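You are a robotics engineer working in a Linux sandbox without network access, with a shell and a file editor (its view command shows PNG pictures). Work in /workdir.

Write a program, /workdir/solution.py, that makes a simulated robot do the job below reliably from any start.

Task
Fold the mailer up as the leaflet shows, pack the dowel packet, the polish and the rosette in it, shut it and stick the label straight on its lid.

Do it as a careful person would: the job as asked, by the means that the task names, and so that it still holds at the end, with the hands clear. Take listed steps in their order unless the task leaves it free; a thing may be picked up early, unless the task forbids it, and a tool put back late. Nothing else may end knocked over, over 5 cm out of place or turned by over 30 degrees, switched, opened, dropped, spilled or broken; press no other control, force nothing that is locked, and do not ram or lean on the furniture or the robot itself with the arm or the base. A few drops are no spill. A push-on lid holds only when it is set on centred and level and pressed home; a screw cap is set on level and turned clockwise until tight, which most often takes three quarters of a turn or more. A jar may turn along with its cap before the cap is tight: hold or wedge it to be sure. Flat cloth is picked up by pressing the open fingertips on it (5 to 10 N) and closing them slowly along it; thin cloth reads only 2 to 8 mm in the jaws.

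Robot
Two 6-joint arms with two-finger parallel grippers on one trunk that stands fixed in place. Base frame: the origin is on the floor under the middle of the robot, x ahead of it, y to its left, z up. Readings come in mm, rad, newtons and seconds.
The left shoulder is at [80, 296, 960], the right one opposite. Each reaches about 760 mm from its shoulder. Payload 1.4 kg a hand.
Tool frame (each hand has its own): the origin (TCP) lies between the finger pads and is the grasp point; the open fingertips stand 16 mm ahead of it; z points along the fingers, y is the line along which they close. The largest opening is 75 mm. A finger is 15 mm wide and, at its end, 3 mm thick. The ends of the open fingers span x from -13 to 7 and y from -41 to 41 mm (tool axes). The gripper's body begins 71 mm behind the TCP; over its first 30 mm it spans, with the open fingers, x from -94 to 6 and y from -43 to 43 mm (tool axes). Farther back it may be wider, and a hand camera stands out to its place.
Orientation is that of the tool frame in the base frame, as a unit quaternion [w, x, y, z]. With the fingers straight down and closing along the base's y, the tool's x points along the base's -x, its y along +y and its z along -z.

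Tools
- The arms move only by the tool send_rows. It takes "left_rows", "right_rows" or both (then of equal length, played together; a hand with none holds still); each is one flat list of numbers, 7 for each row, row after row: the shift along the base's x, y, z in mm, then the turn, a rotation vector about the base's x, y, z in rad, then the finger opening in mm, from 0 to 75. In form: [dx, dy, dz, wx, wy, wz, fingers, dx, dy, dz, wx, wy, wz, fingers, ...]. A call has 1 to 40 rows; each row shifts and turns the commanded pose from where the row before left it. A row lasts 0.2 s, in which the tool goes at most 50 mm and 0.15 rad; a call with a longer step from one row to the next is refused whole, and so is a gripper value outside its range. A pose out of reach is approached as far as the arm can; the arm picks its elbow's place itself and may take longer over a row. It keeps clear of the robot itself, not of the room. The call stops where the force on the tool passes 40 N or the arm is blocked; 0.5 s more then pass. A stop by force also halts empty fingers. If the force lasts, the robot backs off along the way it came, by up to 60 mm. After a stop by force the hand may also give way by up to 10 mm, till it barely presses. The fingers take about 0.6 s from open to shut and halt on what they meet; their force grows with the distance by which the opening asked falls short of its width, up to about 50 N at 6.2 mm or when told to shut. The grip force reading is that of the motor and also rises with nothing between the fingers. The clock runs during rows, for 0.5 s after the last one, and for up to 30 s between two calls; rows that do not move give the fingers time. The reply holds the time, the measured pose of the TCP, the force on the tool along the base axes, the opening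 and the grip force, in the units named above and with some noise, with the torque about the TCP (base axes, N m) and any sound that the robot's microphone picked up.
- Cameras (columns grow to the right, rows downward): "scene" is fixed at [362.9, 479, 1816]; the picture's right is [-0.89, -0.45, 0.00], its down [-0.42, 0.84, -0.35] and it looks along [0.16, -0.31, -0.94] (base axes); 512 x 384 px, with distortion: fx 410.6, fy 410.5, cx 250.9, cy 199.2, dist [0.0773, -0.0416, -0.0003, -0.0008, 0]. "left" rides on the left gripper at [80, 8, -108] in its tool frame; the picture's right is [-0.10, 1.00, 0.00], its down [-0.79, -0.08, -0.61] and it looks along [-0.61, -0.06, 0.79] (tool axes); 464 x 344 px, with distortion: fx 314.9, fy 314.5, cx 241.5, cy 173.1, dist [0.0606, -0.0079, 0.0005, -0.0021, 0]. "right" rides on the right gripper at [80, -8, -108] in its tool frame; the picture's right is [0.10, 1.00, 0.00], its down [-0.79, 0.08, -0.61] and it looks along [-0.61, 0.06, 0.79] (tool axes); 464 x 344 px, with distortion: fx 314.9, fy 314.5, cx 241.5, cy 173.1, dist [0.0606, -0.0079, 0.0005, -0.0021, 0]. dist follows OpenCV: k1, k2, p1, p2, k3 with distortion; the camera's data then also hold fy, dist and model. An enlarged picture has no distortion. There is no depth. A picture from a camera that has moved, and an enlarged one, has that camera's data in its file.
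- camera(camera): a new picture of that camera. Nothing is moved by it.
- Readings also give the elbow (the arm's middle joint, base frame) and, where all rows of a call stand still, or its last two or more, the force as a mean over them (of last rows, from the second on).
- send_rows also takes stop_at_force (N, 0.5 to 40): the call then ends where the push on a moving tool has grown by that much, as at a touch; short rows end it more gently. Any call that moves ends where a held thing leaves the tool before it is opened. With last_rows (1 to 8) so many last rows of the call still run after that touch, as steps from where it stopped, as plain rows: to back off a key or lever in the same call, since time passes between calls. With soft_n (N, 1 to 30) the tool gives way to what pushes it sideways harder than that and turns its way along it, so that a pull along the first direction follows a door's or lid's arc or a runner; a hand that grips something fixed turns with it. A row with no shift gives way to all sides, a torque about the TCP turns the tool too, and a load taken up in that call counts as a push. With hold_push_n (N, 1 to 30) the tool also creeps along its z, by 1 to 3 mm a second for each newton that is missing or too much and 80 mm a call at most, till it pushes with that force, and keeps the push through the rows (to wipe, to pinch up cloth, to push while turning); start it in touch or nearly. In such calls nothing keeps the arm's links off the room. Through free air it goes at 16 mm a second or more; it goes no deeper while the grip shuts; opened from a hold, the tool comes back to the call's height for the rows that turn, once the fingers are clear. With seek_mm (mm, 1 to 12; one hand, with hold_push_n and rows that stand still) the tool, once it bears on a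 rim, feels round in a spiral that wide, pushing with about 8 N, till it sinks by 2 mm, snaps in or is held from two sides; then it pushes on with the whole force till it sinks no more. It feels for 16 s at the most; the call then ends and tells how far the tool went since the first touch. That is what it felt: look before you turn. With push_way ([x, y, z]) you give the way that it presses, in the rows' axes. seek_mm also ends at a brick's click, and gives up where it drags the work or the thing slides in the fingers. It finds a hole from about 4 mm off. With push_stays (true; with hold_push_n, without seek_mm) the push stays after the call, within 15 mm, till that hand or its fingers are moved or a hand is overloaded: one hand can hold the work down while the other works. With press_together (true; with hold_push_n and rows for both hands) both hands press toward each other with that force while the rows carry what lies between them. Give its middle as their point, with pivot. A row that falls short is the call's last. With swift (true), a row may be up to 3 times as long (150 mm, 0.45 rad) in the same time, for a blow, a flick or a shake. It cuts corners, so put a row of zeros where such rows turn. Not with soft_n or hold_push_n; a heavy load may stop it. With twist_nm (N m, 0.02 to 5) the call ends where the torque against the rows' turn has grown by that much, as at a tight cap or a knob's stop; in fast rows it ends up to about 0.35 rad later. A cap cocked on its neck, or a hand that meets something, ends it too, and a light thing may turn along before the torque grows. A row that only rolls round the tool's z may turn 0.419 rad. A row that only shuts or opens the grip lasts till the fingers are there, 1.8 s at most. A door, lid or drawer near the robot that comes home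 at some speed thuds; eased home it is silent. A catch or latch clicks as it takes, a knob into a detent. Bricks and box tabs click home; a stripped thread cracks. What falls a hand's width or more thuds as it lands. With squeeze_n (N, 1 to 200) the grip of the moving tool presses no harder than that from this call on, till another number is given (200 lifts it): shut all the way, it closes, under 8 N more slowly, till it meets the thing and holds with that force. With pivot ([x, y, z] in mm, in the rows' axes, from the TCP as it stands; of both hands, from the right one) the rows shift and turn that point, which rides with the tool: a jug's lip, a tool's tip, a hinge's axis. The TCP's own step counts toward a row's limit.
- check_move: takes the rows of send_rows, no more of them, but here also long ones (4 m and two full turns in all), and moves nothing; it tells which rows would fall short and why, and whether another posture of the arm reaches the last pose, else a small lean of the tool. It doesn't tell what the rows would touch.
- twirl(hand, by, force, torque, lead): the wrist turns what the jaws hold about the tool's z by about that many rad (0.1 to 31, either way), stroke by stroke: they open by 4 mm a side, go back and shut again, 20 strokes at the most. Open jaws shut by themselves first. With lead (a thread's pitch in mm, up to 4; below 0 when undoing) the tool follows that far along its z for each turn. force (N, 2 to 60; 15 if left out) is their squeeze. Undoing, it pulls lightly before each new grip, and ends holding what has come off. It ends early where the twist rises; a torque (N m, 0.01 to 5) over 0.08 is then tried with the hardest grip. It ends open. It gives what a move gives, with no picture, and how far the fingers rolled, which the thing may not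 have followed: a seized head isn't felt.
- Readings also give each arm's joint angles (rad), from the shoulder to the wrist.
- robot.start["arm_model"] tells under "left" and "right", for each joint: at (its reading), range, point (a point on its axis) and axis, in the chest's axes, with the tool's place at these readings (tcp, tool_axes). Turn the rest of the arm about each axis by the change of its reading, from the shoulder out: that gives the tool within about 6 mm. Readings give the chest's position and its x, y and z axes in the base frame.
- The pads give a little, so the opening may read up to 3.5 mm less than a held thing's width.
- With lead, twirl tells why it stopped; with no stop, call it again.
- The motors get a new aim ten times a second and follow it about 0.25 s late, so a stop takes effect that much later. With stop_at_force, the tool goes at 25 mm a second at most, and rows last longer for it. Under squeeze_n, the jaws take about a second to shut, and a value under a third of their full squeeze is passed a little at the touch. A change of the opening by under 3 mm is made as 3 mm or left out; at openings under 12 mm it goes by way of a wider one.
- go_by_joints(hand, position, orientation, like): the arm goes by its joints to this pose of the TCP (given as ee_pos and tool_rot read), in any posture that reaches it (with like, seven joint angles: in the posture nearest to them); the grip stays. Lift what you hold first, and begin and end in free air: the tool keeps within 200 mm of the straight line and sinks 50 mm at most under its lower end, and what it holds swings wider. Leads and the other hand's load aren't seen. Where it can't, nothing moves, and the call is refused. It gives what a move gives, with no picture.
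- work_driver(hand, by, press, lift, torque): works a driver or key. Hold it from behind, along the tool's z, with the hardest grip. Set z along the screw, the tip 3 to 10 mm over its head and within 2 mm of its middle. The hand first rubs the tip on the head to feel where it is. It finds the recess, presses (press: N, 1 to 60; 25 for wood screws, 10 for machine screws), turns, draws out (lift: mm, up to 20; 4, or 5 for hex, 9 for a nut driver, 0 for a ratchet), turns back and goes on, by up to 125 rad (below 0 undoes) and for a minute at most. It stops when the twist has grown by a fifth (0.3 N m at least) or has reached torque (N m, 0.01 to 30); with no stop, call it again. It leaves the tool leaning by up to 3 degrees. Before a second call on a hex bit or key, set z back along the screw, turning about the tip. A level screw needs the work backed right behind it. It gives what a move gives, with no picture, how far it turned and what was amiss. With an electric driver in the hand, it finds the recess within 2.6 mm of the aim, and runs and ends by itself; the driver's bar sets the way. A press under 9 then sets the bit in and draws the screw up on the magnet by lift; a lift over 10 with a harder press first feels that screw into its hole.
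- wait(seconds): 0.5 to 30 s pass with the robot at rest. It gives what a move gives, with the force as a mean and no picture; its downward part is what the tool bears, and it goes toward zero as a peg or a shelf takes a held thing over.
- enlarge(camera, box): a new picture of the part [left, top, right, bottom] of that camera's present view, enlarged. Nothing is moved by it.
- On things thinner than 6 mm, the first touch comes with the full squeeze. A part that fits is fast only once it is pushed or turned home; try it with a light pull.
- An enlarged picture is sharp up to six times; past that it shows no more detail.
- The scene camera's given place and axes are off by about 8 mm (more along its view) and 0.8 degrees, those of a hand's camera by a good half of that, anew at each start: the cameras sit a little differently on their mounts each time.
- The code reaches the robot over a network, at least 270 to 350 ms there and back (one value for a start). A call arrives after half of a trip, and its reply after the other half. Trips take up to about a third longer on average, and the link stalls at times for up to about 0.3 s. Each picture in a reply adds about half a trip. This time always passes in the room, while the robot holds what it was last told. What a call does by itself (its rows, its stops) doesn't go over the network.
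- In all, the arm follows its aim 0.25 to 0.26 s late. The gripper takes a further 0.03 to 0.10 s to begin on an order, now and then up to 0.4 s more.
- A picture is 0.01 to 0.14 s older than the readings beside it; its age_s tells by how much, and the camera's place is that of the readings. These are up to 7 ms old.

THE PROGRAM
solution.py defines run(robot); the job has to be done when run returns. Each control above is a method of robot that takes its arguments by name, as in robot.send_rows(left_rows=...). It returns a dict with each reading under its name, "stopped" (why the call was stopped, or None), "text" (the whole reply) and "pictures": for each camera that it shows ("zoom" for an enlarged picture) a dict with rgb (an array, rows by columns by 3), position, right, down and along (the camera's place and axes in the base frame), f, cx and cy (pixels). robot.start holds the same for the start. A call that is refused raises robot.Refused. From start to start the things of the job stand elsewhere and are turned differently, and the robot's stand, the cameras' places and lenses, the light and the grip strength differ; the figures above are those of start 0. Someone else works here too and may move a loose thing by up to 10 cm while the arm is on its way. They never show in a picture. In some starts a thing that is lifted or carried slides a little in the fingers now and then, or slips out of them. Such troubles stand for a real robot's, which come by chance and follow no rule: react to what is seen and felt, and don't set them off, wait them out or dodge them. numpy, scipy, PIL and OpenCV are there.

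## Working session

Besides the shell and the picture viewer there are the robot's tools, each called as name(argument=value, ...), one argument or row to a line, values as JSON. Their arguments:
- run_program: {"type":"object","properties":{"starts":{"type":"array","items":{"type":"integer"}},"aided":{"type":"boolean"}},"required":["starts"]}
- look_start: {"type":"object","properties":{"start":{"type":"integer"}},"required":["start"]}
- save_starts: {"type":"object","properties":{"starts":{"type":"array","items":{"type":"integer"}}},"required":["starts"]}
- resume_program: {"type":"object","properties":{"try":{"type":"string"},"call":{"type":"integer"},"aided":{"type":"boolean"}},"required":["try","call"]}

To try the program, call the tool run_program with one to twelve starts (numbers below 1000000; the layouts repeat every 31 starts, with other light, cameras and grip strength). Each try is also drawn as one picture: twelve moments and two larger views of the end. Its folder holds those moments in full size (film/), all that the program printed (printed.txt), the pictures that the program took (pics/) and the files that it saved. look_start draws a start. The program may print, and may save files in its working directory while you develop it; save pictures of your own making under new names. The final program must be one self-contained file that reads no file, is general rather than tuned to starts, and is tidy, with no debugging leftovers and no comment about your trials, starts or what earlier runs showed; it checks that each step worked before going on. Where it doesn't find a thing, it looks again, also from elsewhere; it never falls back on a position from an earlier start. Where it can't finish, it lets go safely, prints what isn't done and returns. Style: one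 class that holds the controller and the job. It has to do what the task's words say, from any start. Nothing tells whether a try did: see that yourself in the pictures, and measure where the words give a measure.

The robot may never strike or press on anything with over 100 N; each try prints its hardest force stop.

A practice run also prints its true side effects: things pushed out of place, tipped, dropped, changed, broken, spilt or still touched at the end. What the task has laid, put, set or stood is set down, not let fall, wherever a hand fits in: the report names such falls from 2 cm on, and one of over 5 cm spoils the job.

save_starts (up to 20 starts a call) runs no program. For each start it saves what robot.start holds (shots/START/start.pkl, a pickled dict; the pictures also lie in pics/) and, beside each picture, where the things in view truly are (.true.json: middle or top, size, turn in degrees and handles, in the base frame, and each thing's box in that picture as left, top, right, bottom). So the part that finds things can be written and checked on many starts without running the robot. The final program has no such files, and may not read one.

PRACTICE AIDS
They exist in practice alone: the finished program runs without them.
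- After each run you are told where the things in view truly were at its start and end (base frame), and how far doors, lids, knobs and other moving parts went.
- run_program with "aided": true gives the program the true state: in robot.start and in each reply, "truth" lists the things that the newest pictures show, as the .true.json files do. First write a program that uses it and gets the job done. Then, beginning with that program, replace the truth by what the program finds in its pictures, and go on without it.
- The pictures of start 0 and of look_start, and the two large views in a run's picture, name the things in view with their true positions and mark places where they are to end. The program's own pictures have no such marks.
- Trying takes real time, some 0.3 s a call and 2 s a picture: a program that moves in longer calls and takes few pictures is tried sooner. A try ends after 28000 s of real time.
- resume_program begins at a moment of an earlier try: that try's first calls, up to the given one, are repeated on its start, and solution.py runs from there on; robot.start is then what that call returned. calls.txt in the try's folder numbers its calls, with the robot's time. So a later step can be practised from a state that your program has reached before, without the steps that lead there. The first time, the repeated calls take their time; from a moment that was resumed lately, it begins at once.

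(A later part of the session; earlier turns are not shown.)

```bash
cd /workdir/dev; sed -n 328,451p src/10_head.py; sed -n 1,132p src/60_fold.py
```

```text
        frames[name] = folded, t + (R - folded) @ panel["hinge"]
    return frames


def card_points(angles):
    return np.concatenate([PANELS[name]["points"] @ R.T + t for name, (R, t) in panel_frames(angles).items()])


def placed(angles, name, point):
    """Where a point of a panel, given in the flat blank's frame, has got to."""
    R, t = panel_frames(angles)[name]
    return R @ point + t


def touching(angles, name, point, R, lead):
    """Where a pad's tip is when its finger touches a panel's face near a point on it, and the way that it pushes.

    The finger is the one on the side of the tool's y given by lead; with lead 0 the fingers are shut."""
    (axes, shift), face = panel_frames(angles)[name], -1 if point[2] else 1
    finger = np.concatenate([FINGER * [1, side, 1] for side in ([lead] if lead else [1, -1])]) @ R.T @ axes
    depth = (face * finger[over(name, finger + point), 2]).max(initial=0)
    return axes @ (point - face * depth * Z) + shift, face * axes[:, 2]


def sole(R, opening=0.0):
    """How far the fingers' lowest corner lies below the middle of their tips, for one or many sets of axes."""
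    return -(np.concatenate([FINGER * [1, s, 1] + s * opening / 2 * Y for s in (1, -1)]) @ R[..., 2, :].T).min(0)


def finger_gap(card, tips, Rs, openings):
    """How near the fingers come to a tree of the card's points, up to 7 mm, in one or many poses."""
    local = np.concatenate([FINGER * [1, s, 1] + np.multiply.outer(openings, [s * Y / 2]) for s in (1, -1)], -2)
    return card.query(tips[..., None, :] + local @ Rs.swapaxes(-1, -2), distance_upper_bound=7)[0].min(-1, initial=7)


def limited(v, most):
    return v * min(1, most / (np.linalg.norm(v) + 1e-9))


def span(rest):
    """How far a crease that rests at an angle bends on before it gives way."""
    return max(rest, 0) * (1 / KEEPS - 1) + GIVE


def spring(name, rest, angle):
    """The moment with which a crease resists at an angle."""
    return PANELS[name]["moment"] * np.clip((angle - rest) / span(rest), 0.02, 1)


def sprung(angle):
    """The angle to which a crease springs back from this one."""
    return KEEPS * (angle - GIVE)


def bowed(angles, names, point, push):
    """The angles of the creases between a push on a point and the crease that it works on."""
    panels = {name: PANELS[name] for name in names}
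    return {name: angles[name] + span(angles[name]) * min(push * (point - p["hinge"]) @ p["out"] / p["moment"], 1)
            for name, p in panels.items()}


def needed_press(holds, tips, forces):
    """How hard each of some points must be held down, for the mailer neither to slide nor to tip under these pushes."""
    twist = np.abs(cross(tips - holds[:, None], forces)[..., 2]) / np.where(np.abs(holds[:, :1]) < 93.2, 90, 45)
    press = (forces[:, 2] + (np.linalg.norm(forces[:, :2], axis=1) + twist) / 0.55).max(1)
    for way, edge in ((X, 93.2), (-X, 93.2), (Y, 51.6), (-Y, 51.6)):
        tipping = (forces[:, 2] * (edge - tips @ way) + forces @ way * tips[:, 2]).max()
        lever = edge - holds @ way
        hinged = tipping + forces[:, 2].max() * 60 * (lever < -53) - 65
        press = np.maximum(press, np.where(lever > 0, (tipping - 50) / np.maximum(lever, 1), hinged))
    return press


def side_wall(side, outer, bend):
    """A side wall's three angles, from the first and the sum of the other two."""
    top = np.interp(bend, (0, 75, 180), (0, 72, 86))
    return {f"{side} outer wall": outer, f"{side} wall top": top, f"{side} inner wall": bend - top}


def bend_of(angles, side):
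    return angles[f"{side} wall top"] + angles[f"{side} inner wall"]


def row_and_ears(side):
    return [f"{side} {part}" for part in ("outer wall", "back ear", "front ear")]


def locked(angles, side):
    return angles[f"{side} outer wall"] > 80 and bend_of(angles, side) > 160


def stop(tip, R, opening=0.0, folds=None, force=0 * Z):
    """A pose on a hand's way in the box's frame, with the folds that have changed by then and the push it takes."""
    return dict(tip=tip, R=R, opening=opening, folds=folds or {}, force=force)


def shifted(way, shift):
    return [{**s, "tip": s["tip"] + shift} for s in way]


def fold(name, lay_out, action, *outcomes):
    """A step of the folding: its name, what lays out its work, its action, and the angles that should or may come of it."""
    return name, lay_out, action, outcomes


def cast(origin, directions, frames):
    """The panel that each ray meets first (-1 for none), and how far off."""
    first, distance = np.full(len(directions), -1), np.full(len(directions), 1e5)
    for name, (R, t) in frames.items():
        o, d = (origin - t) @ R, directions @ R
        far = ((CARD if o[2] > CARD / 2 else 0) - o[2]) / np.where(d[:, 2] == 0, 1e-9, d[:, 2])
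        hit = over(name, o + far[:, None] * d) & (far > 0) & (far < distance)
        first[hit], distance[hit] = NAMES.index(name), far[hit]
    return first, distance


def box_frame(place):
    return turn(Z, place[2]), vec(place[0], place[1], TABLE)


class Failure(Exception):
    """A step that could not be done."""



    # ---------------------------------------------------------------- the ways of the fingers

    @staticmethod
    def base_area(xs=(-70, 70), ys=(-36, 36)):
        return [(*xs, *ys, 0)]

    @staticmethod
    def side_areas(angles):
        """Where the side walls can be held down while they lie flat."""
        return [(s * inner, s * outer, -38, 38, drawback) for side, s in SIDES.items()
                for inner, outer, drawback in ((103, 140, 2), (158, 190, 3))
                if angles[f"{side} outer wall"] < 4 and bend_of(angles, side) < 8]

    def scoop_work(self, angles, name):
        """The pad of an open finger catches the far edge of a row of flat panels and lifts them round a crease."""
        panel = PANELS[name]
        push, reach = -panel["out"], ROWS[name][1]

        def script(across, tilt, lean, flip):
            R = pusher(push, tilt, lean, flip)
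            hinge = (panel["hinge"] + across * panel["axis"] + flip * 35 * R[:, 1]) * [1, 1, 0] + sole(R, 70) * Z
            way = [stop(hinge - (reach + 5) * push + height * Z, R, 70) for height in (40, 0)]
            for angle in np.linspace(0, 40, 6):
                tipped = turn(panel["axis"], angle)
                force = tipped @ (5 * push + (angle > 0) * panel["moment"] / reach * Z)
                way.append(stop(hinge - reach * tipped @ push, R, 70, {name: angle}, force))
            return way

        choices = [(abs(lean) / 8 + (tilt - 5) / 6, across, tilt, lean, flip) for across, tilt, lean, flip in
                   product((-27, 27), (5, 14), (-24, -12, 0, 12, 24), (1, -1))]
        return self.lay_out(angles, [name], script, choices, self.presses(self.base_area()))

    def crease_work(self, angles, side):
        """The shut fingers raise a side wall, bend its upper part over the ears and press that down outside them."""
        s, names = SIDES[side], [f"{side} {part}" for part in ("outer wall", "wall top", "inner wall")]
        # The three creases' angles, the fingertips' distance from the last one, and their push.
        marks = [(92, 20, 6, 34, 1.5), (92, 38, 8, 36, 2), (92, 56, 10, 34, 2), (92, 72, 10, 28, 2), (90, 84, 10, 26, 2.5),
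                 (74, 72, 8, 23, 1.5), (60, 84, 10, 22, 2), (46, 98, 10, 22, 2.5), (32, 110, 10, 22, 2.5),
                 (17, 122, 10, 22, 3), (2, 138, 10, 22, 3)]

        def script(across, tilt, lean, flip):
            way = self.swing_way(angles, names[0], 88, -s * across, (tilt, -10), lean, flip)
            R = pusher(-s * X, 17, lean, flip)
            for *folds, reach, push in marks:
                folds = dict(zip(names, folds))
                tip, normal = touching({**angles, **folds}, names[2], vec(s * (153 + reach), across, 0), R, 0)
                way.append(stop(tip, R, 0, folds, push * normal))
            return way + [stop(tip - 25 * normal, R), stop(tip - 25 * normal + 25 * s * X + 20 * Z, R)]

        choices = [(lean / 10 + (45 - tilt) / 5 + abs(y) / 12, y, tilt, -s * lean, flip) for y, tilt, lean, flip in
                   product((-24, -12, 0), (45, 35), (5, 15, 25, 35), (1, -1))]
        return self.lay_out(angles, row_and_ears(side), script, choices, self.presses(self.base_area((-10 * s, -70 * s))))

    def notch_work(self, angles):
        """The fingers spread in the front wall's notch and lift the wall."""
        hinge = PANELS["front wall"]["hinge"]

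        def script(share, lean, flip):
            R = pusher(X, 0, lean, flip)
            way = [stop(vec(0, -105, height), R) for height in (40, 0)]
            for angle in np.linspace(0, 45, 6):
                tipped = turn(X, -angle)
                grip = hinge + tipped @ (-46 * Y)
                held = turn(X, -share * angle)
                way.append(stop(grip + held @ vec(0, -6.4, -1.5), held @ R, 18, {"front wall": angle},
                                tipped @ Z * min(angle / 8, 1) * PANELS["front wall"]["moment"] / 46))
            return way

        choices = [(10 * (0.6 - share) + abs(lean) / 3, share, lean, flip)
                   for share, lean, flip in product((0.6, 0.4, 0.2), (-2, -8, -15), (1, -1))]
        return self.lay_out(angles, ["front wall"], script, choices, self.presses(self.base_area(ys=(-30, 15))))

    @staticmethod
    def swing_way(angles, name, top, across, tilts, lean, flip):
        """The shut fingers go under the end of a raised row of panels and push it round its first crease."""
        panel, rest, (last, length, near) = PANELS[name], angles[name], ROWS[name]
        way = []
        for angle in rest + (top - rest) * np.linspace(0, 1, int((top - rest) / 14) + 3) ** 1.2:
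            reach = np.interp(angle, (75, 120), (length - 13, near))
            point = (panel["hinge"] + across * panel["axis"] + reach * panel["out"]) * [1, 1, 0]
            chain = [n for n in PANELS[last]["chain"]
                     if name in PANELS[n]["chain"] and (point - PANELS[n]["hinge"]) @ panel["out"] > 0]
            R = pusher(-panel["out"], np.interp(angle, (45, 130), tilts), lean, flip)
            push = spring(name, rest, angle) / (reach + 3)
            folds = {**bowed(angles, chain[:-1], point, push), name: angle}
            tip, normal = touching({**angles, **folds}, chain[0], point, R, 0)
            tip[2] = max(tip[2], 1.5 + sole(R))
            way.append(stop(tip, R, 0, folds, push * normal))
        first = way[0]
        outside = first["tip"] + np.interp(rest, (15, 60), (26, 14)) * panel["out"] + 14 * max(-cos(rest), 0) * Z
        return [stop(outside + 45 * Z + 8 * panel["out"], first["R"]), stop(outside, first["R"])] + way

    def swing_work(self, angles, name, top):
        areas = self.side_areas(angles) + ([] if top > 130 else self.base_area())
        offsets = (-75, -30, 30, 75) if name == "front wall" else (-52, 0, 52)
        choices = [(abs(lean) / 10 + abs(tilts[0] - 45) / 5, across, tilts, lean, flip) for across, tilts, lean, flip in
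                   product(offsets, ((45, 45), (45, 20), (35, 0)), (-35, -15, 0, 15, 35), (1, -1))]
        return self.lay_out(angles, [name], partial(self.swing_way, angles, name, top), choices, self.presses(areas))

    @staticmethod
    def upright(angles):
        """How far the back wall may rise without bringing the wings into the way of a side wall that is still straight."""
        straight = any(bend_of(angles, side) < 55 for side in SIDES)
        return max(89 - 0.53 * angles["lid"], 80) if straight else 90

    def lean_work(self, angles):
        """A back wall that has risen too far is pushed back by way of its lid."""
        def script(across, tilt, lean, flip):
            R, way = pusher(Y, tilt, lean, flip), []
            for share in np.linspace(-0.1, 1, 6):
                folds = {"back wall": angles["back wall"] + share * (self.upright(angles) - 18 - angles["back wall"]),
                         "lid": angles["lid"] - 9 * share}
                tip, normal = touching({**angles, **folds}, "lid", vec(across, 185, CARD), R, 0)
                way.append(stop(tip, R, 0, folds, abs(share) * normal))
            return [stop(way[0]["tip"] - 12 * Y - back * R[:, 2], R) for back in (45, 0)] + way

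        choices = [(abs(lean) / 10 + abs(across) / 40, across, tilt, lean, flip)
                   for across, tilt, lean, flip in product((-45, 0, 45), (35, 45, 55), (-30, -15, 0, 15, 30), (1, -1))]
        return self.lay_out(angles, ["lid"], script, choices, self.presses(self.base_area() + self.side_areas(angles)))

    def upright_work(self, angles, name):
        """A creased wall that has been pushed back is pushed upright: the back wall by way of a wing of its lid."""
        if name == "front wall":
            return self.swing_work(angles, name, 93)

        def script(side, tilt, lean, flip):
            R, way = pusher(-Y, tilt, -SIDES[side] * lean, flip), []
            for angle in np.linspace(angles[name] - 3, self.upright(angles) + 1, 6):
                tip, normal = touching({**angles, name: angle}, f"{side} wing", vec(SIDES[side] * 106, 165, 0), R, 0)
                way.append(stop(tip, R, 0, {name: angle}, 0.4 * normal))
            return [stop(way[0]["tip"] + 10 * Y - back * R[:, 2], R) for back in (45, 0)] + way
```

```bash
cd /workdir/dev; cat src/70_do.py
```

```text
    # ---------------------------------------------------------------- working on the card

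    def at(self, tip, R=None, opening=None, force=None, **_):
        """A stop for a move, from its values in the box's frame."""
        M, origin = box_frame(self.place)
        pushes = force is not None and force.any()
        return origin + M @ tip, None if R is None else M @ R, opening, M @ force if pushes else None

    def tip(self, hand):
        M, origin = box_frame(self.place)
        return (self.pose(hand)[0] - origin) @ M

    def touch_down(self, hand, tip):
        """Lower the fingers till they bear on what lies at about this place; tells how much higher they are."""
        self.move(hand, self.at(tip + 8 * Z), step=12, exact=3)
        self.move(hand, self.at(tip + 3 * Z), exact=1.2)
        self.move(hand, self.at(tip, force=-3 * Z), self.at(tip, force=-5 * Z))
        self.st(hand, "touch")
        return (self.tip(hand)[2] - tip[2]) * Z

    def take_hold(self, hand, tip, force):
        """Press the mailer down with a force or, with none, clamp its wall."""
        if not force:
            if self.move(hand, self.at(tip), step=12, exact=1.5):
                self.move(hand, (None, None, 0), rest=2)
            if not 0.8 < self.width(hand) < 15:
                raise Failure(f"the {hand} hand missed its hold")
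            return
        self.move(hand, self.at(tip + 5 * Z), step=12, exact=2.5)
        press = [self.at(tip, force=-share * force * Z) for share in (0, 0.3, 0.6, 1)]
        if not self.move(hand, *press, step=6):
            raise Failure(f"the {hand} hand cannot hold the mailer down")

    def let_go(self, hand, hold):
        if hold[0]["opening"] == CLAMP:
            self.move(hand, (None, None, CLAMP), rest=1)
        self.move(hand, self.at(hold[0]["tip"] + 4 * Z), self.at(**hold[1]), step=12)

    def follow(self, hand, way):
        """Go along a way stop by stop, pushing harder where the fingers lag; tells how many stops were reached."""
        extra = 0 * Z
        for i, s in enumerate(way):
            for again in (True, False):
                free = self.move(hand, self.at(**{**s, "force": s["force"] + extra}), step=12)
                self.st(hand, f"{[round(a) for a in s['folds'].values()]} plan {s['force'].round(1)} extra {extra.round(1)}")
                self.watch()
                lag = s["tip"] - self.tip(hand)
                if np.linalg.norm(lag) > (26 if free and again else 17 if free or again else 7):
                    return i
                J = box_frame(self.place)[0].T @ self.true_pose(hand, self.aim[hand])[2][:3]
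                extra = limited(extra + 0.7 * np.linalg.solve(J / STIFFNESS @ J.T + 0.3 * np.eye(3), lag), 3)
                if np.linalg.norm(lag) < (3 if s is way[-1] or not free else 12):
                    break
        return len(way)

    def swing(self, hand, way):
        self.move(hand, self.at(**way[1]), step=12, exact=1.5)
        reached = self.follow(hand, way[2:])
        self.peek()
        self.retrace(hand, way[:reached + 3])

    def sweep(self, hand, way):
        """Push a stiff flap round, the harder the less it yields, and keep up with the holding hand as that gives way."""
        def target(s):
            held, axes = self.pose(OTHER[hand])
            return held + axes @ rest_axes.T @ (self.at(**s)[0] - rest)

        (rest, rest_axes), extra = self.pose(OTHER[hand]), 0 * Z
        self.move(hand, self.at(**way[1]), step=12, exact=1.5)
        self.move(hand, self.at(way[2]["tip"]))
        for i in range(3, len(way)):
            _, R, _, force = self.at(**way[i])
            spin = cross(unit(self.at(**way[i - 1])[3]), unit(force))
            extra = exp(spin) @ extra
            for _ in range(4):
                self.move(hand, (target(way[i]), R, 0, force + extra), step=12)
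                lag = cross(unit(spin), cross(target(way[i]) - self.pose(hand)[0], unit(spin)))
                outward = unit(cross(force, spin))
                self.st(hand, f"{[round(a) for a in way[i]['folds'].values()]} plan {way[i]['force'].round(1)} extra {(extra @ box_frame(self.place)[0]).round(1)} lag {lag @ unit(force):.1f}/{np.linalg.norm(lag):.1f} held {((target(way[i]) - self.at(**way[i])[0]) @ box_frame(self.place)[0]).round(1)}")
                self.watch()
                extra = limited(extra + 0.12 * lag - outward * max((extra + 0.12 * lag) @ outward - 0.8, 0), 4)
                if lag @ unit(force) < 3:
                    break
            if lag @ unit(force) < -13:
                return self.move(hand, (self.pose(hand)[0] - 60 * R[:, 2],), step=10)
            if lag @ unit(force) > 10:
                break
        self.peek()
        self.retrace(hand, way[:i + 1])

    def retrace(self, hand, way):
        """Go back along a way, so that the card springs back gently."""
        self.move(hand, *(self.at(**{**s, "force": None}) for s in way[-2::-1]), step=25)

    def crease(self, hand, way):
        self.move(hand, self.at(**way[1]), step=12, exact=1.5)
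        reached = self.follow(hand, way[2:-2])
        if reached < len(way) - 7:
            return self.retrace(hand, way[:reached + 3])
        self.move(hand, *(self.at(**s) for s in way[-2:]), step=10)
        self.peek()

    def roll(self, hand, way):
        """The jaws rise as they close on the double wall, so that its tab clears the base, and pinch it till it clicks."""
        self.move(hand, self.at(**way[1]), step=12, exact=1.5)
        inward, clicks = np.sign(way[6]["force"]) * X, self.clicks
        reached = self.follow(hand, way[2:6] + shifted(way[6:7], 6 * inward))
        way = shifted(way, np.clip((self.tip(hand) - way[6]["tip"]) @ inward - 1, -2, 5) * inward)
        reached += self.follow(hand, way[7:-4]) if reached == 5 else 0
        if reached < len(way) - 7:
            tip, R = self.pose(hand)
            return self.move(hand, (tip, None, 74), (tip - 60 * R[:, 2],), step=8)
        self.move(hand, *(self.at(**s) for s in way[-4:-1]), step=2.5, rest=1, squeeze_n=20)
        for pinch in range(3):
            self.move(hand, (None, None, 0), rest=4, squeeze_n=20)
            self.st(hand, "pinched")
            self.peek()
            self.move(hand, self.at(self.tip(hand), force=-4 * Z), rest=2, step=3, squeeze_n=8)
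            self.move(hand, self.at(self.tip(hand)), (None, None, 15), step=1.5, rest=2)
            self.st(hand, "eased")
            self.peek()
            if self.clicks > clicks:
                break
            self.move(hand, self.at(self.tip(hand) + 5 * Z, None, 18), step=3)
        self.move(hand, (None, None, way[-1]["opening"]), self.at(**way[-1]), step=8)

    def scoop(self, hand, way):
        way = shifted(way, self.touch_down(hand, way[1]["tip"]))
        self.move(hand, self.at(way[2]["tip"], force=1.3 * way[2]["force"] - 3 * Z), step=3, rest=2)
        self.st(hand, "loaded")
        self.move(hand, *(self.at(**s) for s in way[2:]), step=5, rest=2)
        self.st(hand, "up")
        self.peek()
        self.move(hand, self.at(way[-1]["tip"]), self.at(way[-1]["tip"] - 25 * unit(way[2]["force"])), step=8)

    def spread_in_notch(self, hand, tip):
        """Set the shut fingers on the table in the flat front wall's notch and spread them; tells how much higher they are."""
        self.move(hand, self.at(tip + self.touch_down(hand, tip), None, 18, vec(0, 1.5, -4)), step=3, rest=2)
        self.st(hand, "spread")
        self.closeup(hand)
        return (self.tip(hand)[2] - tip[2]) * Z

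    def lift_by_notch(self, hand, way):
        way = shifted(way, self.spread_in_notch(hand, way[1]["tip"]))
        self.follow(hand, way[3:])
        self.closeup(hand)
        self.peek()
        self.move(hand, *(self.at(**{**s, "force": None}) for s in way[-2:4:-1]))
        self.move(hand, (None, None, 0), rest=1)
        self.move(hand, self.at(self.tip(hand) + vec(0, -25, 25)))

    def shut(self, hand, way):
        """Guide the tuck in, then press the lid home."""
        self.move(hand, self.at(**way[1]), step=12, exact=1.5)
        reached, clicks = self.follow(hand, way[2:-1]), self.clicks
        for force in (5, 10, 18) if reached == len(way) - 3 else ():
            self.move(hand, self.at(way[-2]["tip"], force=-force * Z), step=4, rest=2)
            self.st(hand, "pressed")
            self.peek()
            if self.clicks > clicks:
                break
        self.move(hand, self.at(self.tip(hand), None, 70), self.at(self.tip(hand) + 50 * Z), step=8)

    def fetch(self, name, grip):
        """Take a thing off the table with the right hand, unless it has been moved; tells whether it is held."""
        middle = self.things[name]["middle"]
        tip, R = grip_pose(middle * [1, 1, 0] + TABLE * Z, *grip)
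        self.go("right", tip + 70 * Z, R, 75)
        self.move("right", (tip + 38 * Z,), exact=2)
        pic = self.look("right")
        seen = self.find_things(pic).get(name)
        aside = np.linalg.norm(cross(unit(seen["middle"] - pic["at"]), middle - pic["at"])) if seen else np.inf
        self.note("before", name, aside, seen and ((seen["middle"] - middle).round(1), seen["match"]))
        if aside < 10 or self.tries[f"pack the {name}"] % 3 == 2 and not 16 < aside < np.inf:
            self.move("right", (tip + 20 * Z,), (tip,), step=8, exact=2)
            self.st("right", "round it")
            if self.pose("right")[0][2] - tip[2] < 6:
                self.move("right", (None, None, 0), rest=3, squeeze_n=11)
                self.st("right", "gripped")
            if not self.holding(name):
                self.move("right", (None, None, 75), rest=1)
        self.move("right", (tip + 70 * Z,), step=10)
        return self.holding(name)

    def put_back(self, thing, grip):
        tip, R = grip_pose(thing["middle"] * [1, 1, 0] + TABLE * Z, *grip)
        self.go("right", tip + 70 * Z, R, load=28)
        self.move("right", (tip,), step=8, exact=2)
        self.move("right", (None, None, 75), rest=2)
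        self.move("right", (tip + 70 * Z,))

    def holding(self, name):
        return any(size and -6 < self.width("right") - size < 5 for size in THINGS[name][:2])

    def set_down(self, name, plan):
        """Carry a thing into the tray and let go of it, unless it has slipped from the fingers."""
        way, (x, y, *_, yaw) = plan["way"], plan["settings"][1:]
        self.go("right", *self.at(**way[0])[:2], load=28)
        self.refine("right")
        self.move("right", self.at(way[1]["tip"]), exact=1.5)
        if not self.holding(name):
            return
        self.move("right", *(self.at(s["tip"]) for s in way[2:]), step=8, exact=2)
        self.st("right", "down")
        self.peek()
        self.packed[name] = block((x, y), THINGS[name], yaw) + (CARD - TABLE) * Z
        self.move("right", (None, None, self.width("right") + 9), rest=3)
        self.move("right", *(self.at(s["tip"]) for s in way[-2::-1]), step=8)

    def peel(self, hand, grip):
        """Take the label by its free end and peel it off the feeder; tells whether it is off."""
        tips, R = self.peel_way(*grip)
        self.go(hand, tips[0], R, 34)
        self.move(hand, (tips[1],), exact=2)
        self.move(hand, (tips[2],), step=8, exact=1.5)
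        self.move(hand, (None, None, 0), rest=3)
        self.st(hand, "pinched")
        self.move(hand, *((tip,) for tip in tips[3:]), step=5)
        self.st(hand, "peeled")
        left = self.find_label(self.zoom(self.label[0], 330))
        return self.width(hand) > 0.15 or left is None or np.linalg.norm(left[0] - self.label[0]) > 10

    def lay(self, hand, side, grip):
        """Carry the label to the lid, see how it sits in the fingers, and lay it on."""
        way = self.lay_way(side, grip)
        self.go(hand, *self.at(**way[0])[:2], load=70)
        self.refine(hand)
        self.move(hand, self.at(**way[1]), exact=1.5)
        way = self.lay_way(side, grip, *self.held_label(hand, side))
        self.move(hand, self.at(**way[1]), exact=1.5)
        self.peek()
        for s in way[2:6]:
            self.move(hand, self.at(**s), step=5, exact=None if s is way[5] else 2)
        self.peek()
        self.carried = {}
        self.move(hand, self.at(**way[6]), step=3, rest=2)
        self.move(hand, self.at(**way[7]), step=3)
        self.move(hand, self.at(**way[8]))

    def dab(self, hand, way):
        for s in way[1:-1]:
            self.move(hand, self.at(s["tip"] + 8 * Z), exact=3)
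            self.move(hand, *(self.at(s["tip"], force=-force * Z) for force in (0, 3, 5)), step=4, rest=3)
            self.st(hand, "dab")
            self.move(hand, self.at(s["tip"] + 12 * Z), step=6)
        self.move(hand, self.at(**way[-1]))

    def carry_out(self, plan, action):
        """One hand holds the card, if need be, while the other works."""
        hand, hold = plan["hand"], plan.get("hold")
        self.note("plan", hand, plan["settings"], plan["score"], *((hold[0]["tip"], hold[0]["R"][:, 2], hold[0]["R"][:, 1], hold[0]["opening"], plan["press"]) if hold else ()))
        self.park(*SIDES)
        if hold:
            self.go(OTHER[hand], *self.at(**hold[1])[:3])
            self.refine(OTHER[hand])
        try:
            if hold:
                self.take_hold(OTHER[hand], hold[0]["tip"], plan["press"])
                self.st(OTHER[hand], "hold")
            self.go(hand, *self.at(**plan["way"][0])[:3])
            self.refine(hand)
            action(hand, plan["way"])
            self.park(hand)
        finally:
            if hold:
                self.let_go(OTHER[hand], hold)

    def slide(self, hand, grip, path):
        """Take the mailer by a handle and slide it through a row of places."""
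        def pose(place):
            return self.handle_pose(hand, grip, *box_frame(place))

        self.park(OTHER[hand])
        tip, R = pose(self.place)
        pressed, spread = grip["R"] is None, 0 < grip["opening"] < 20
        free, held = (0, grip["opening"]) if spread else (grip["opening"], 0)
        self.go(hand, tip - 45 * R[:, 2], R, free)
        self.refine(hand)
        path = uniform_filter1d(np.r_[[self.place], path[1:], path[-1:]], 3, axis=0, mode="nearest")
        if spread and grip["tip"][2] < 5:
            grip = {**grip, "tip": grip["tip"] + self.spread_in_notch(hand, grip["tip"] * [1, 1, 0])}
        elif not self.move(hand, pose(self.place), step=12, exact=None if pressed else 1.2):
            return self.move(hand, (tip - 45 * R[:, 2],))
        self.move(hand, (*pose(self.place), held, -6 * Z if pressed else None), rest=1)
        self.st(hand, "taken")
        for first in range(1, len(path), 4):
            if spread and self.width(hand) > held - 0.6 or not spread and not pressed and self.width(hand) < 0.8:
                break
            stops = []
            for place in path[first:first + 4]:
                ahead = unit(pose(place)[0] - pose(self.place)[0] + 1e-6)
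                stops.append((*pose(place), held, 3 * ahead - 6 * Z if pressed else None))
                self.place = place
            self.move(hand, *stops, step=10)
            self.st(hand, "slid")
        tip, R = self.pose(hand)
        self.place = self.place + (tip - pose(self.place)[0]) * [1, 1, 0]
        self.move(hand, (tip, None, free), rest=1)
        self.move(hand, (tip - 35 * R[:, 2],))
```

```bash
cd /workdir/dev; cat src/50_plan.py
```

```text
    # ---------------------------------------------------------------- planning

    def lay_out(self, angles, creases, script, choices, *holds):
        """All ways to work on some creases, one for each (drawback, settings), and all holds for the other hand.

        Ways in which the fingers come near card that these creases do not carry count as worse."""
        ways = [script(*settings) for _, *settings in choices]
        cards = [card_points({**angles, **s["folds"]}) for s in ways[0]]
        work = {key: np.array([[s[key] for s in way] for way in ways], float) for key in ("tip", "R", "opening", "force")}
        gap, carried = np.full(len(ways), 7.0), np.any([RIDES[name] for name in creases], 0)[SOURCE]
        for i, card in enumerate(cards):
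            card = cKDTree(card[~carried & (card[:, 2] > 2 * CARD)])
            gap = np.minimum(gap, finger_gap(card, *(work[key][:, i] for key in ("tip", "R", "opening"))))
        return dict(work, settings=choices, ways=ways, cards=[cKDTree(card) for card in cards], hands=list(SIDES), gap=gap,
                    cost=[choice[0] for choice in choices] + (7 - gap) ** 2, holds=holds and self.clear_of(holds, cards))

    @staticmethod
    def presses(areas, count=12000):
        """Ways to press on one of some areas, each given by its x and y limits and its drawback; and their level."""
        rng = np.random.default_rng(1)
        opening = rng.choice((0.0, 36.0, 62.0), count)
        angles = rng.uniform((0, -58, -180), (360, 58, 180), (count, 3))
        angles[opening > 0, 2] = 0
        Rs = Rotation.from_euler("ZYZ", angles, degrees=True).as_matrix() @ DOWN
        area, half = np.array(areas, float)[rng.integers(len(areas), size=count)], np.abs(Rs[:, :2, 1].T * opening / 2).T
        low, high = np.sort(area[:, :4].reshape(-1, 2, 2)).transpose(2, 0, 1) + [half, -half]
        tips = np.c_[low + rng.random((count, 2)) * (high - low), CARD + sole(Rs)]
        holds = dict(tip=np.stack([tips, tips + 10 * Z - 35 * Rs[..., 2]], 1), R=np.stack([Rs, Rs], 1),
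                     opening=np.c_[opening, opening], cost=np.abs(angles[:, 1]) / 15 + area[:, 4] + 2 * (opening == 0))
        return {key: value[(high >= low).all(1)] for key, value in holds.items()}, 9

    @staticmethod
    def clamps(sides=(), front=False, lid=None):
        """Ways to hold finished walls, or a lid with this frame by an edge, between the jaws; and their level."""
        if lid:
            found = [(lid[0] @ vec(s * 66, y, CARD / 2) + lid[1], -85 * R[:, 2], R, abs(slope - 35) / 10 + (165 - y) / 10)
                     for s, y, slope, flip in product((1, -1), (145, 155, 165), range(15, 60, 10), (1, -1))
                     for R in [lid[0] @ tool_axes(vec(-s * cos(slope), -sin(slope), 0), flip * Z)] if R[2, 0] > 0 or y < 150]
        else:
            spots = [(vec(SIDES[side] * 89.7, y, 42), X) for side, y in product(sides, range(-30, 13, 6))]
            spots += [(vec(s * x, -51.6, 42), Y) for x in range(22, 65, 7) for s in (1, -1) if front]
            found = [(tip + up * Z, (28 - up) * Z - 40 * R[:, 2] * [1, 1, 0] if front else 25 * (Z - R[:, 2]), R, abs(lean) / 20 + up)
                     for (tip, across), up, lean, flip in product(spots, (0, 4) if front else (0,), range(-60, 61, 5), (1, -1))
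                     for R in [pusher(across, 0, lean, flip)]]
        tips, backs, Rs, costs = (np.array(part) for part in zip(*found))
        return dict(tip=np.stack([tips, tips + backs], 1), R=np.stack([Rs, Rs], 1), opening=np.full((len(tips), 2), CLAMP),
                    cost=costs), 300 if lid else 60

    @staticmethod
    def clear_of(kinds, cards):
        """Those of some kinds of holds that keep clear of the card as it moves, and of all of it above their level."""
        swept, clear = cKDTree(np.unique(np.concatenate(cards).round(), axis=0)), []
        moving = [card[np.abs(card - cards[0]).max(1) > 1] for card in cards]
        for holds, level in kinds:
            local = HAND[:, :3] + np.multiply.outer(holds["opening"][:, 0] / 2, HAND[:, 3])[..., None] * Y
            balls = holds["tip"][:, :, None] + (local @ holds["R"][:, 0].transpose(0, 2, 1))[:, None]
            gap = swept.query(balls, distance_upper_bound=80)[0] - CARD / 2 + TOUCH[:len(HAND)] - HAND[:, 4]
            avoided = cKDTree(np.concatenate(moving + [cards[0][cards[0][:, 2] > level]]))
            fingers = avoided.query(balls[:, :, :22], distance_upper_bound=40)[0] - HAND[:22, 4]
            k = np.flatnonzero((gap.min((1, 2)) > 4) & (fingers.min((1, 2)) > 5))[:700]
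            if holds["opening"][0, 0] == CLAMP:
                k = k[finger_gap(cKDTree(cards[0]), holds["tip"][k, 0], holds["R"][k, 0], CLAMP) > 5]
            clear.append({key: value[k] for key, value in holds.items()})
        return dict({key: np.concatenate([holds[key] for holds in clear]) for key in clear[0]}, cards=[swept, swept])

    def rate(self, hand, options, place):
        """The options that this hand can do at a place: their numbers, their room to spare and the arm's balls."""
        M, origin = box_frame(place)
        q, slack = self.solve(hand, origin + options["tip"] @ M.T, M @ options["R"])
        k = np.flatnonzero(slack.min(1) > 0.07)
        balls = self.balls(hand, q[k], options["opening"][k])
        spare = 80 * slack[k].min(1)
        for i, card in enumerate(options["cards"]):
            spare = np.minimum(spare, self.gaps(balls[:, i], card, place, touch=TOUCH).min(1))
        return k[spare > 3], spare[spare > 3], balls[spare > 3]

    def choose(self, work, place):
        """The best hand, way and hold for a piece of work at a place, or None."""
        holds, best, (M, origin) = work["holds"], dict(score=-np.inf), box_frame(place)
        for hand in work["hands"]:
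            k, spare, balls = self.rate(hand, work, place)
            if len(k) and holds:
                j, free, others = self.rate(OTHER[hand], holds, place)
                free = np.minimum(free, origin[0] + holds["tip"][j, 0] @ M[0] - self.edge - 5)
                if not len(j):
                    continue
                first = np.argsort(holds["cost"][j] - np.minimum(free, 15))[:300]
                j, free, others = j[first], free[first], others[first]
            merits = np.minimum(spare, 15) - work["cost"][k]
            for i in np.argsort(-merits)[:12]:
                plan = dict(settings=work["settings"][k[i]], hand=hand, way=work["ways"][k[i]], score=merits[i])
                if merits[i] <= best["score"]:
                    break
                if not holds:
                    best = plan
                    continue
                path, radii = balls[i].reshape(-1, 3), np.tile(RADII, len(balls[i]))
                apart = (cdist(others[:, 0].reshape(-1, 3), path) - radii).min(1).reshape(len(j), -1)
                apart = np.minimum((apart - RADII).min(1) - 6, free)
                pressed = holds["opening"][j, 0] != CLAMP
                press = pressed * needed_press(holds["tip"][j, 0], work["tip"][k[i]], work["force"][k[i]])
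                scores = merits[i] + np.minimum(apart, 15) - 15 - holds["cost"][j] - np.maximum(press - 9, 0)
                scores[(apart < 3) | (press > 24)] = -np.inf
                for n in np.argsort(-scores)[:8]:
                    if scores[n] <= best["score"]:
                        break
                    hold = [stop(tip, holds["R"][j[n], 0], holds["opening"][j[n], 0]) for tip in holds["tip"][j[n]]]
                    force = pressed[n] * np.clip(1.7 * press[n], 15, 22)
                    sunk = self.sunk(OTHER[hand], origin + M @ hold[0]["tip"], M @ hold[0]["R"], force)
                    if ((np.minimum(self.clearance(sunk), (cdist(sunk, path) - radii).min(1)) - RADII)[22:UPPER_ARM] > 0).all():
                        best = dict(plan, hold=hold, press=force, score=scores[n])
        return best if "way" in best else None

    def sunk(self, hand, tip, R, force):
        """The balls of an arm as it is commanded in order to press down: the robot keeps these clear of itself."""
        q = self.solve(hand, tip, R)[0]
        return self.balls(hand, q - force * self.true_pose(hand, q)[2][2] / STIFFNESS, 0.0)

    def handles(self):
        """Grips by which the mailer can be slid: a press on it, the fingers spread in the notch, or the front wall."""
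        angle = self.angles["front wall"]
        if self.angles["lid"] + self.angles["back wall"] > 165:
            return [stop(vec(0, 0, LABEL_SPOT[2] + 3), None)]
        if angle < 14:
            notches = [stop(vec(0, -105, 4), pusher(X, 0, lean, flip), 18) for lean, flip in product((-2, -12), (1, -1))]
            return [stop(vec(0, y, CARD + 3), None) for y in (0, -75)] + notches * (angle < 5)
        if angle < 60:
            notch = PANELS["front wall"]["hinge"] + turn(X, -angle) @ vec(0, -46.5, 0)
            return [stop(notch + R @ vec(-7, 0, 8), R, 17) for roll, pitch in product((0, -16, 16), (-18, 0, 18))
                    for R in [turn(Y, roll) @ turn(X, pitch) @ tool_axes(-Z, X)]]
        spots = [(-30, 0, 0), (30, 25, 0), (-30, -25, 0)] + [(30, 0, 90 - angle)] * int(angle < 80)
        fronts = [stop(placed(self.angles, "front wall", vec(x, -95, CARD / 2)) + 8 * R[:, 2], R, CLAMP)
                  for flip, (x, lean, tilt) in product((-1, 1), spots) for R in [pusher(Y, tilt, lean, flip)]]
        return fronts + [stop(vec(s * 89.7, y, 40), pusher(X, 0, lean, -1), CLAMP) for (lean, y), (side, s) in
                         product(((40, -14), (25, -27)), SIDES.items()) if locked(self.angles, side)]

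    def handle_pose(self, hand, grip, Ms, origins):
        tips = origins + Ms @ grip["tip"]
        return tips, reaching(self.chain[hand]["foot"], tips) if grip["R"] is None else Ms @ grip["R"]

    def routes(self):
        """All places to which the mailer can be slid, what that costs, and a function that gives the legs there."""
        axes = [self.place[i] + step * np.arange(np.floor((low - self.place[i]) / step), (high - self.place[i]) / step + 1)
                for i, (low, high, step) in enumerate([(self.edge - 20, 580, 15), (-130, 440, 15)])]
        axes.append(self.place[2] + 7.5 * np.arange(48))
        cells = np.stack(np.meshgrid(*axes, indexing="ij"), -1)
        shape, cells = cells.shape[:3], cells.reshape(-1, 3)
        start = np.abs(cells - self.place).sum(1).argmin()
        Ms, origins = Rotation.from_euler("z", cells[:, 2:], degrees=True).as_matrix(), cells * [1, 1, 0] + TABLE * Z

        card = card_points(self.angles)
        balance = Ms[:, 0] @ card.mean(0) + origins[:, 0] - self.edge
        clearance = np.minimum(balance - 20, 30)
        rim = np.concatenate([PANELS[name]["rim"] @ R.T + t for name, (R, t) in panel_frames(self.angles).items()])
        for point in rim[np.unique(np.round(rim / 20), axis=0, return_index=True)[1]]:
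            points = Ms @ point + origins
            clearance = np.minimum(clearance, self.clearance(points) - 3)
        valid = np.flatnonzero(clearance >= min(10, clearance[start] - 2))

        tree, edges = cKDTree(card), []
        grips = [grip for grip in self.handles() if grip["R"] is None
                 or (tree.query(grip["tip"] + HAND[22:, :3] @ grip["R"].T)[0] > HAND[22:, 4] + 6).all()
                 and (grip["opening"] < 20 or finger_gap(tree, grip["tip"], grip["R"], grip["opening"]) > 5)]
        modes = list(product(sorted(SIDES.keys() - self.carried), grips[:9]))
        if not modes:
            raise Failure("the mailer offers no hold by which to slide it")
        size, number = len(cells), np.arange(len(cells)).reshape(shape)
        for m, (hand, grip) in enumerate(modes, 1):
            tips, Rs = self.handle_pose(hand, grip, Ms[valid], origins[valid])
            q, slack = self.solve(hand, tips, Rs)
            slack = np.minimum(slack, self.solve(hand, tips - 45 * Rs[..., 2], Rs)[1])
            k = (slack > 0.08) & ((grip["R"] is not None) | (cells[valid, 2] == cells[start, 2]))
            k &= (grip["R"] is not None) | (origins[valid, 0] + Ms[valid, 0] @ grip["tip"] > self.edge + 15)
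            balls = self.balls(hand, q[k], grip["opening"])
            wrist = (balls[:, len(HAND):][:, :3] - origins[valid[k], None]) @ Ms[valid[k]]
            k[k] = (self.gaps(balls, touch=TOUCH).min(1) > 5) & (tree.query(wrist, distance_upper_bound=52)[0] > 52).all(1)
            usable = np.zeros(size, bool)
            usable[valid[k]] = True
            here = valid[k]
            edges += [(here, here + m * size, np.full(len(here), 300.0 + m)), (here + m * size, here, np.ones(len(here)))]
            for step in product((-1, 0, 1), repeat=3):
                there = np.roll(number, step, (0, 1, 2)).ravel()[here]
                ok = usable[there] & (np.abs(cells[there] - cells[here])[:, :2].max(1) < 16) & any(step)
                weight = np.linalg.norm(np.multiply(step, (15, 15, 20))) * (1 + (30 - clearance[there[ok]]) / 10)
                edges.append((here[ok] + m * size, there[ok] + m * size, weight))
        a, b, weight = (np.concatenate(part) for part in zip(*edges))
        cost, previous = dijkstra(csr_matrix((weight, (a, b)), ((len(modes) + 1) * size,) * 2), indices=start,
                                  return_predecessors=True)
        k = np.flatnonzero(np.isfinite(cost[:size]) & (clearance > 14) & (balance > 50))

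        def first_leg(i):
            nodes = [k[i]]
            if k[i] == start:
                return None
            while nodes[0] != start:
                nodes.insert(0, previous[nodes[0]])
            nodes = np.array(nodes[1:])
            end = np.flatnonzero(nodes < size)[0]
            path = cells[nodes[:end] % size]
            path[:, 2] = np.unwrap(path[:, 2], period=360)
            return *modes[nodes[0] // size - 1], path

        return cells[k], cost[k] + 15 * (30 - clearance[k]), first_leg

    def best_place(self, works, places, costs):
        """The number of the place that suits the first piece of work and as many of the next as can be."""
        pool = self.rng.permutation(len(places))[:2500]
        Ms = Rotation.from_euler("z", places[pool, 2:], degrees=True).as_matrix()
        origins, ease, going = places[pool] * [1, 1, 0] + TABLE * Z, -costs[pool] / 1500, np.ones(len(pool), bool)
        for work in works:
            few, best = self.rng.permutation(len(work["ways"]))[:40], np.zeros(len(pool))
            tips, Rs = work["tip"][few, 1::3], work["R"][few, 1::3]
            for hand in work["hands"]:
                slack = self.solve(hand, origins[going, None, None] + np.einsum("pij,wsj->pwsi", Ms[going], tips),
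                                   Ms[going, None, None] @ Rs)[1].min(2)
                best[going] = np.maximum(best[going], np.clip(slack - 0.05, 0, 0.2).sum(1))
            going &= best > 0
            ease += going * (2 + np.minimum(best, 2) / 2)
        tried, best = [], (0, None)
        for i in pool[np.argsort(-ease)]:
            if len(tried) >= (40 if best[0] > 50 * len(works) else 120):
                break
            if any(np.abs(np.r_[places[i, :2] - p[:2], 3 * wrap(places[i, 2] - p[2])]).max() < 25 for p in tried):
                continue
            tried.append(places[i])
            total = -costs[i] / 150
            for n, work in enumerate(works):
                plan = total + 75 * (len(works) - n) > best[0] and self.choose(work, places[i])
                if not plan:
                    break
                total += 60 + plan["score"]
            if total > best[0]:
                best = total, i
        self.note("best", best[0], len(works), len(tried))
        return best[1]
```

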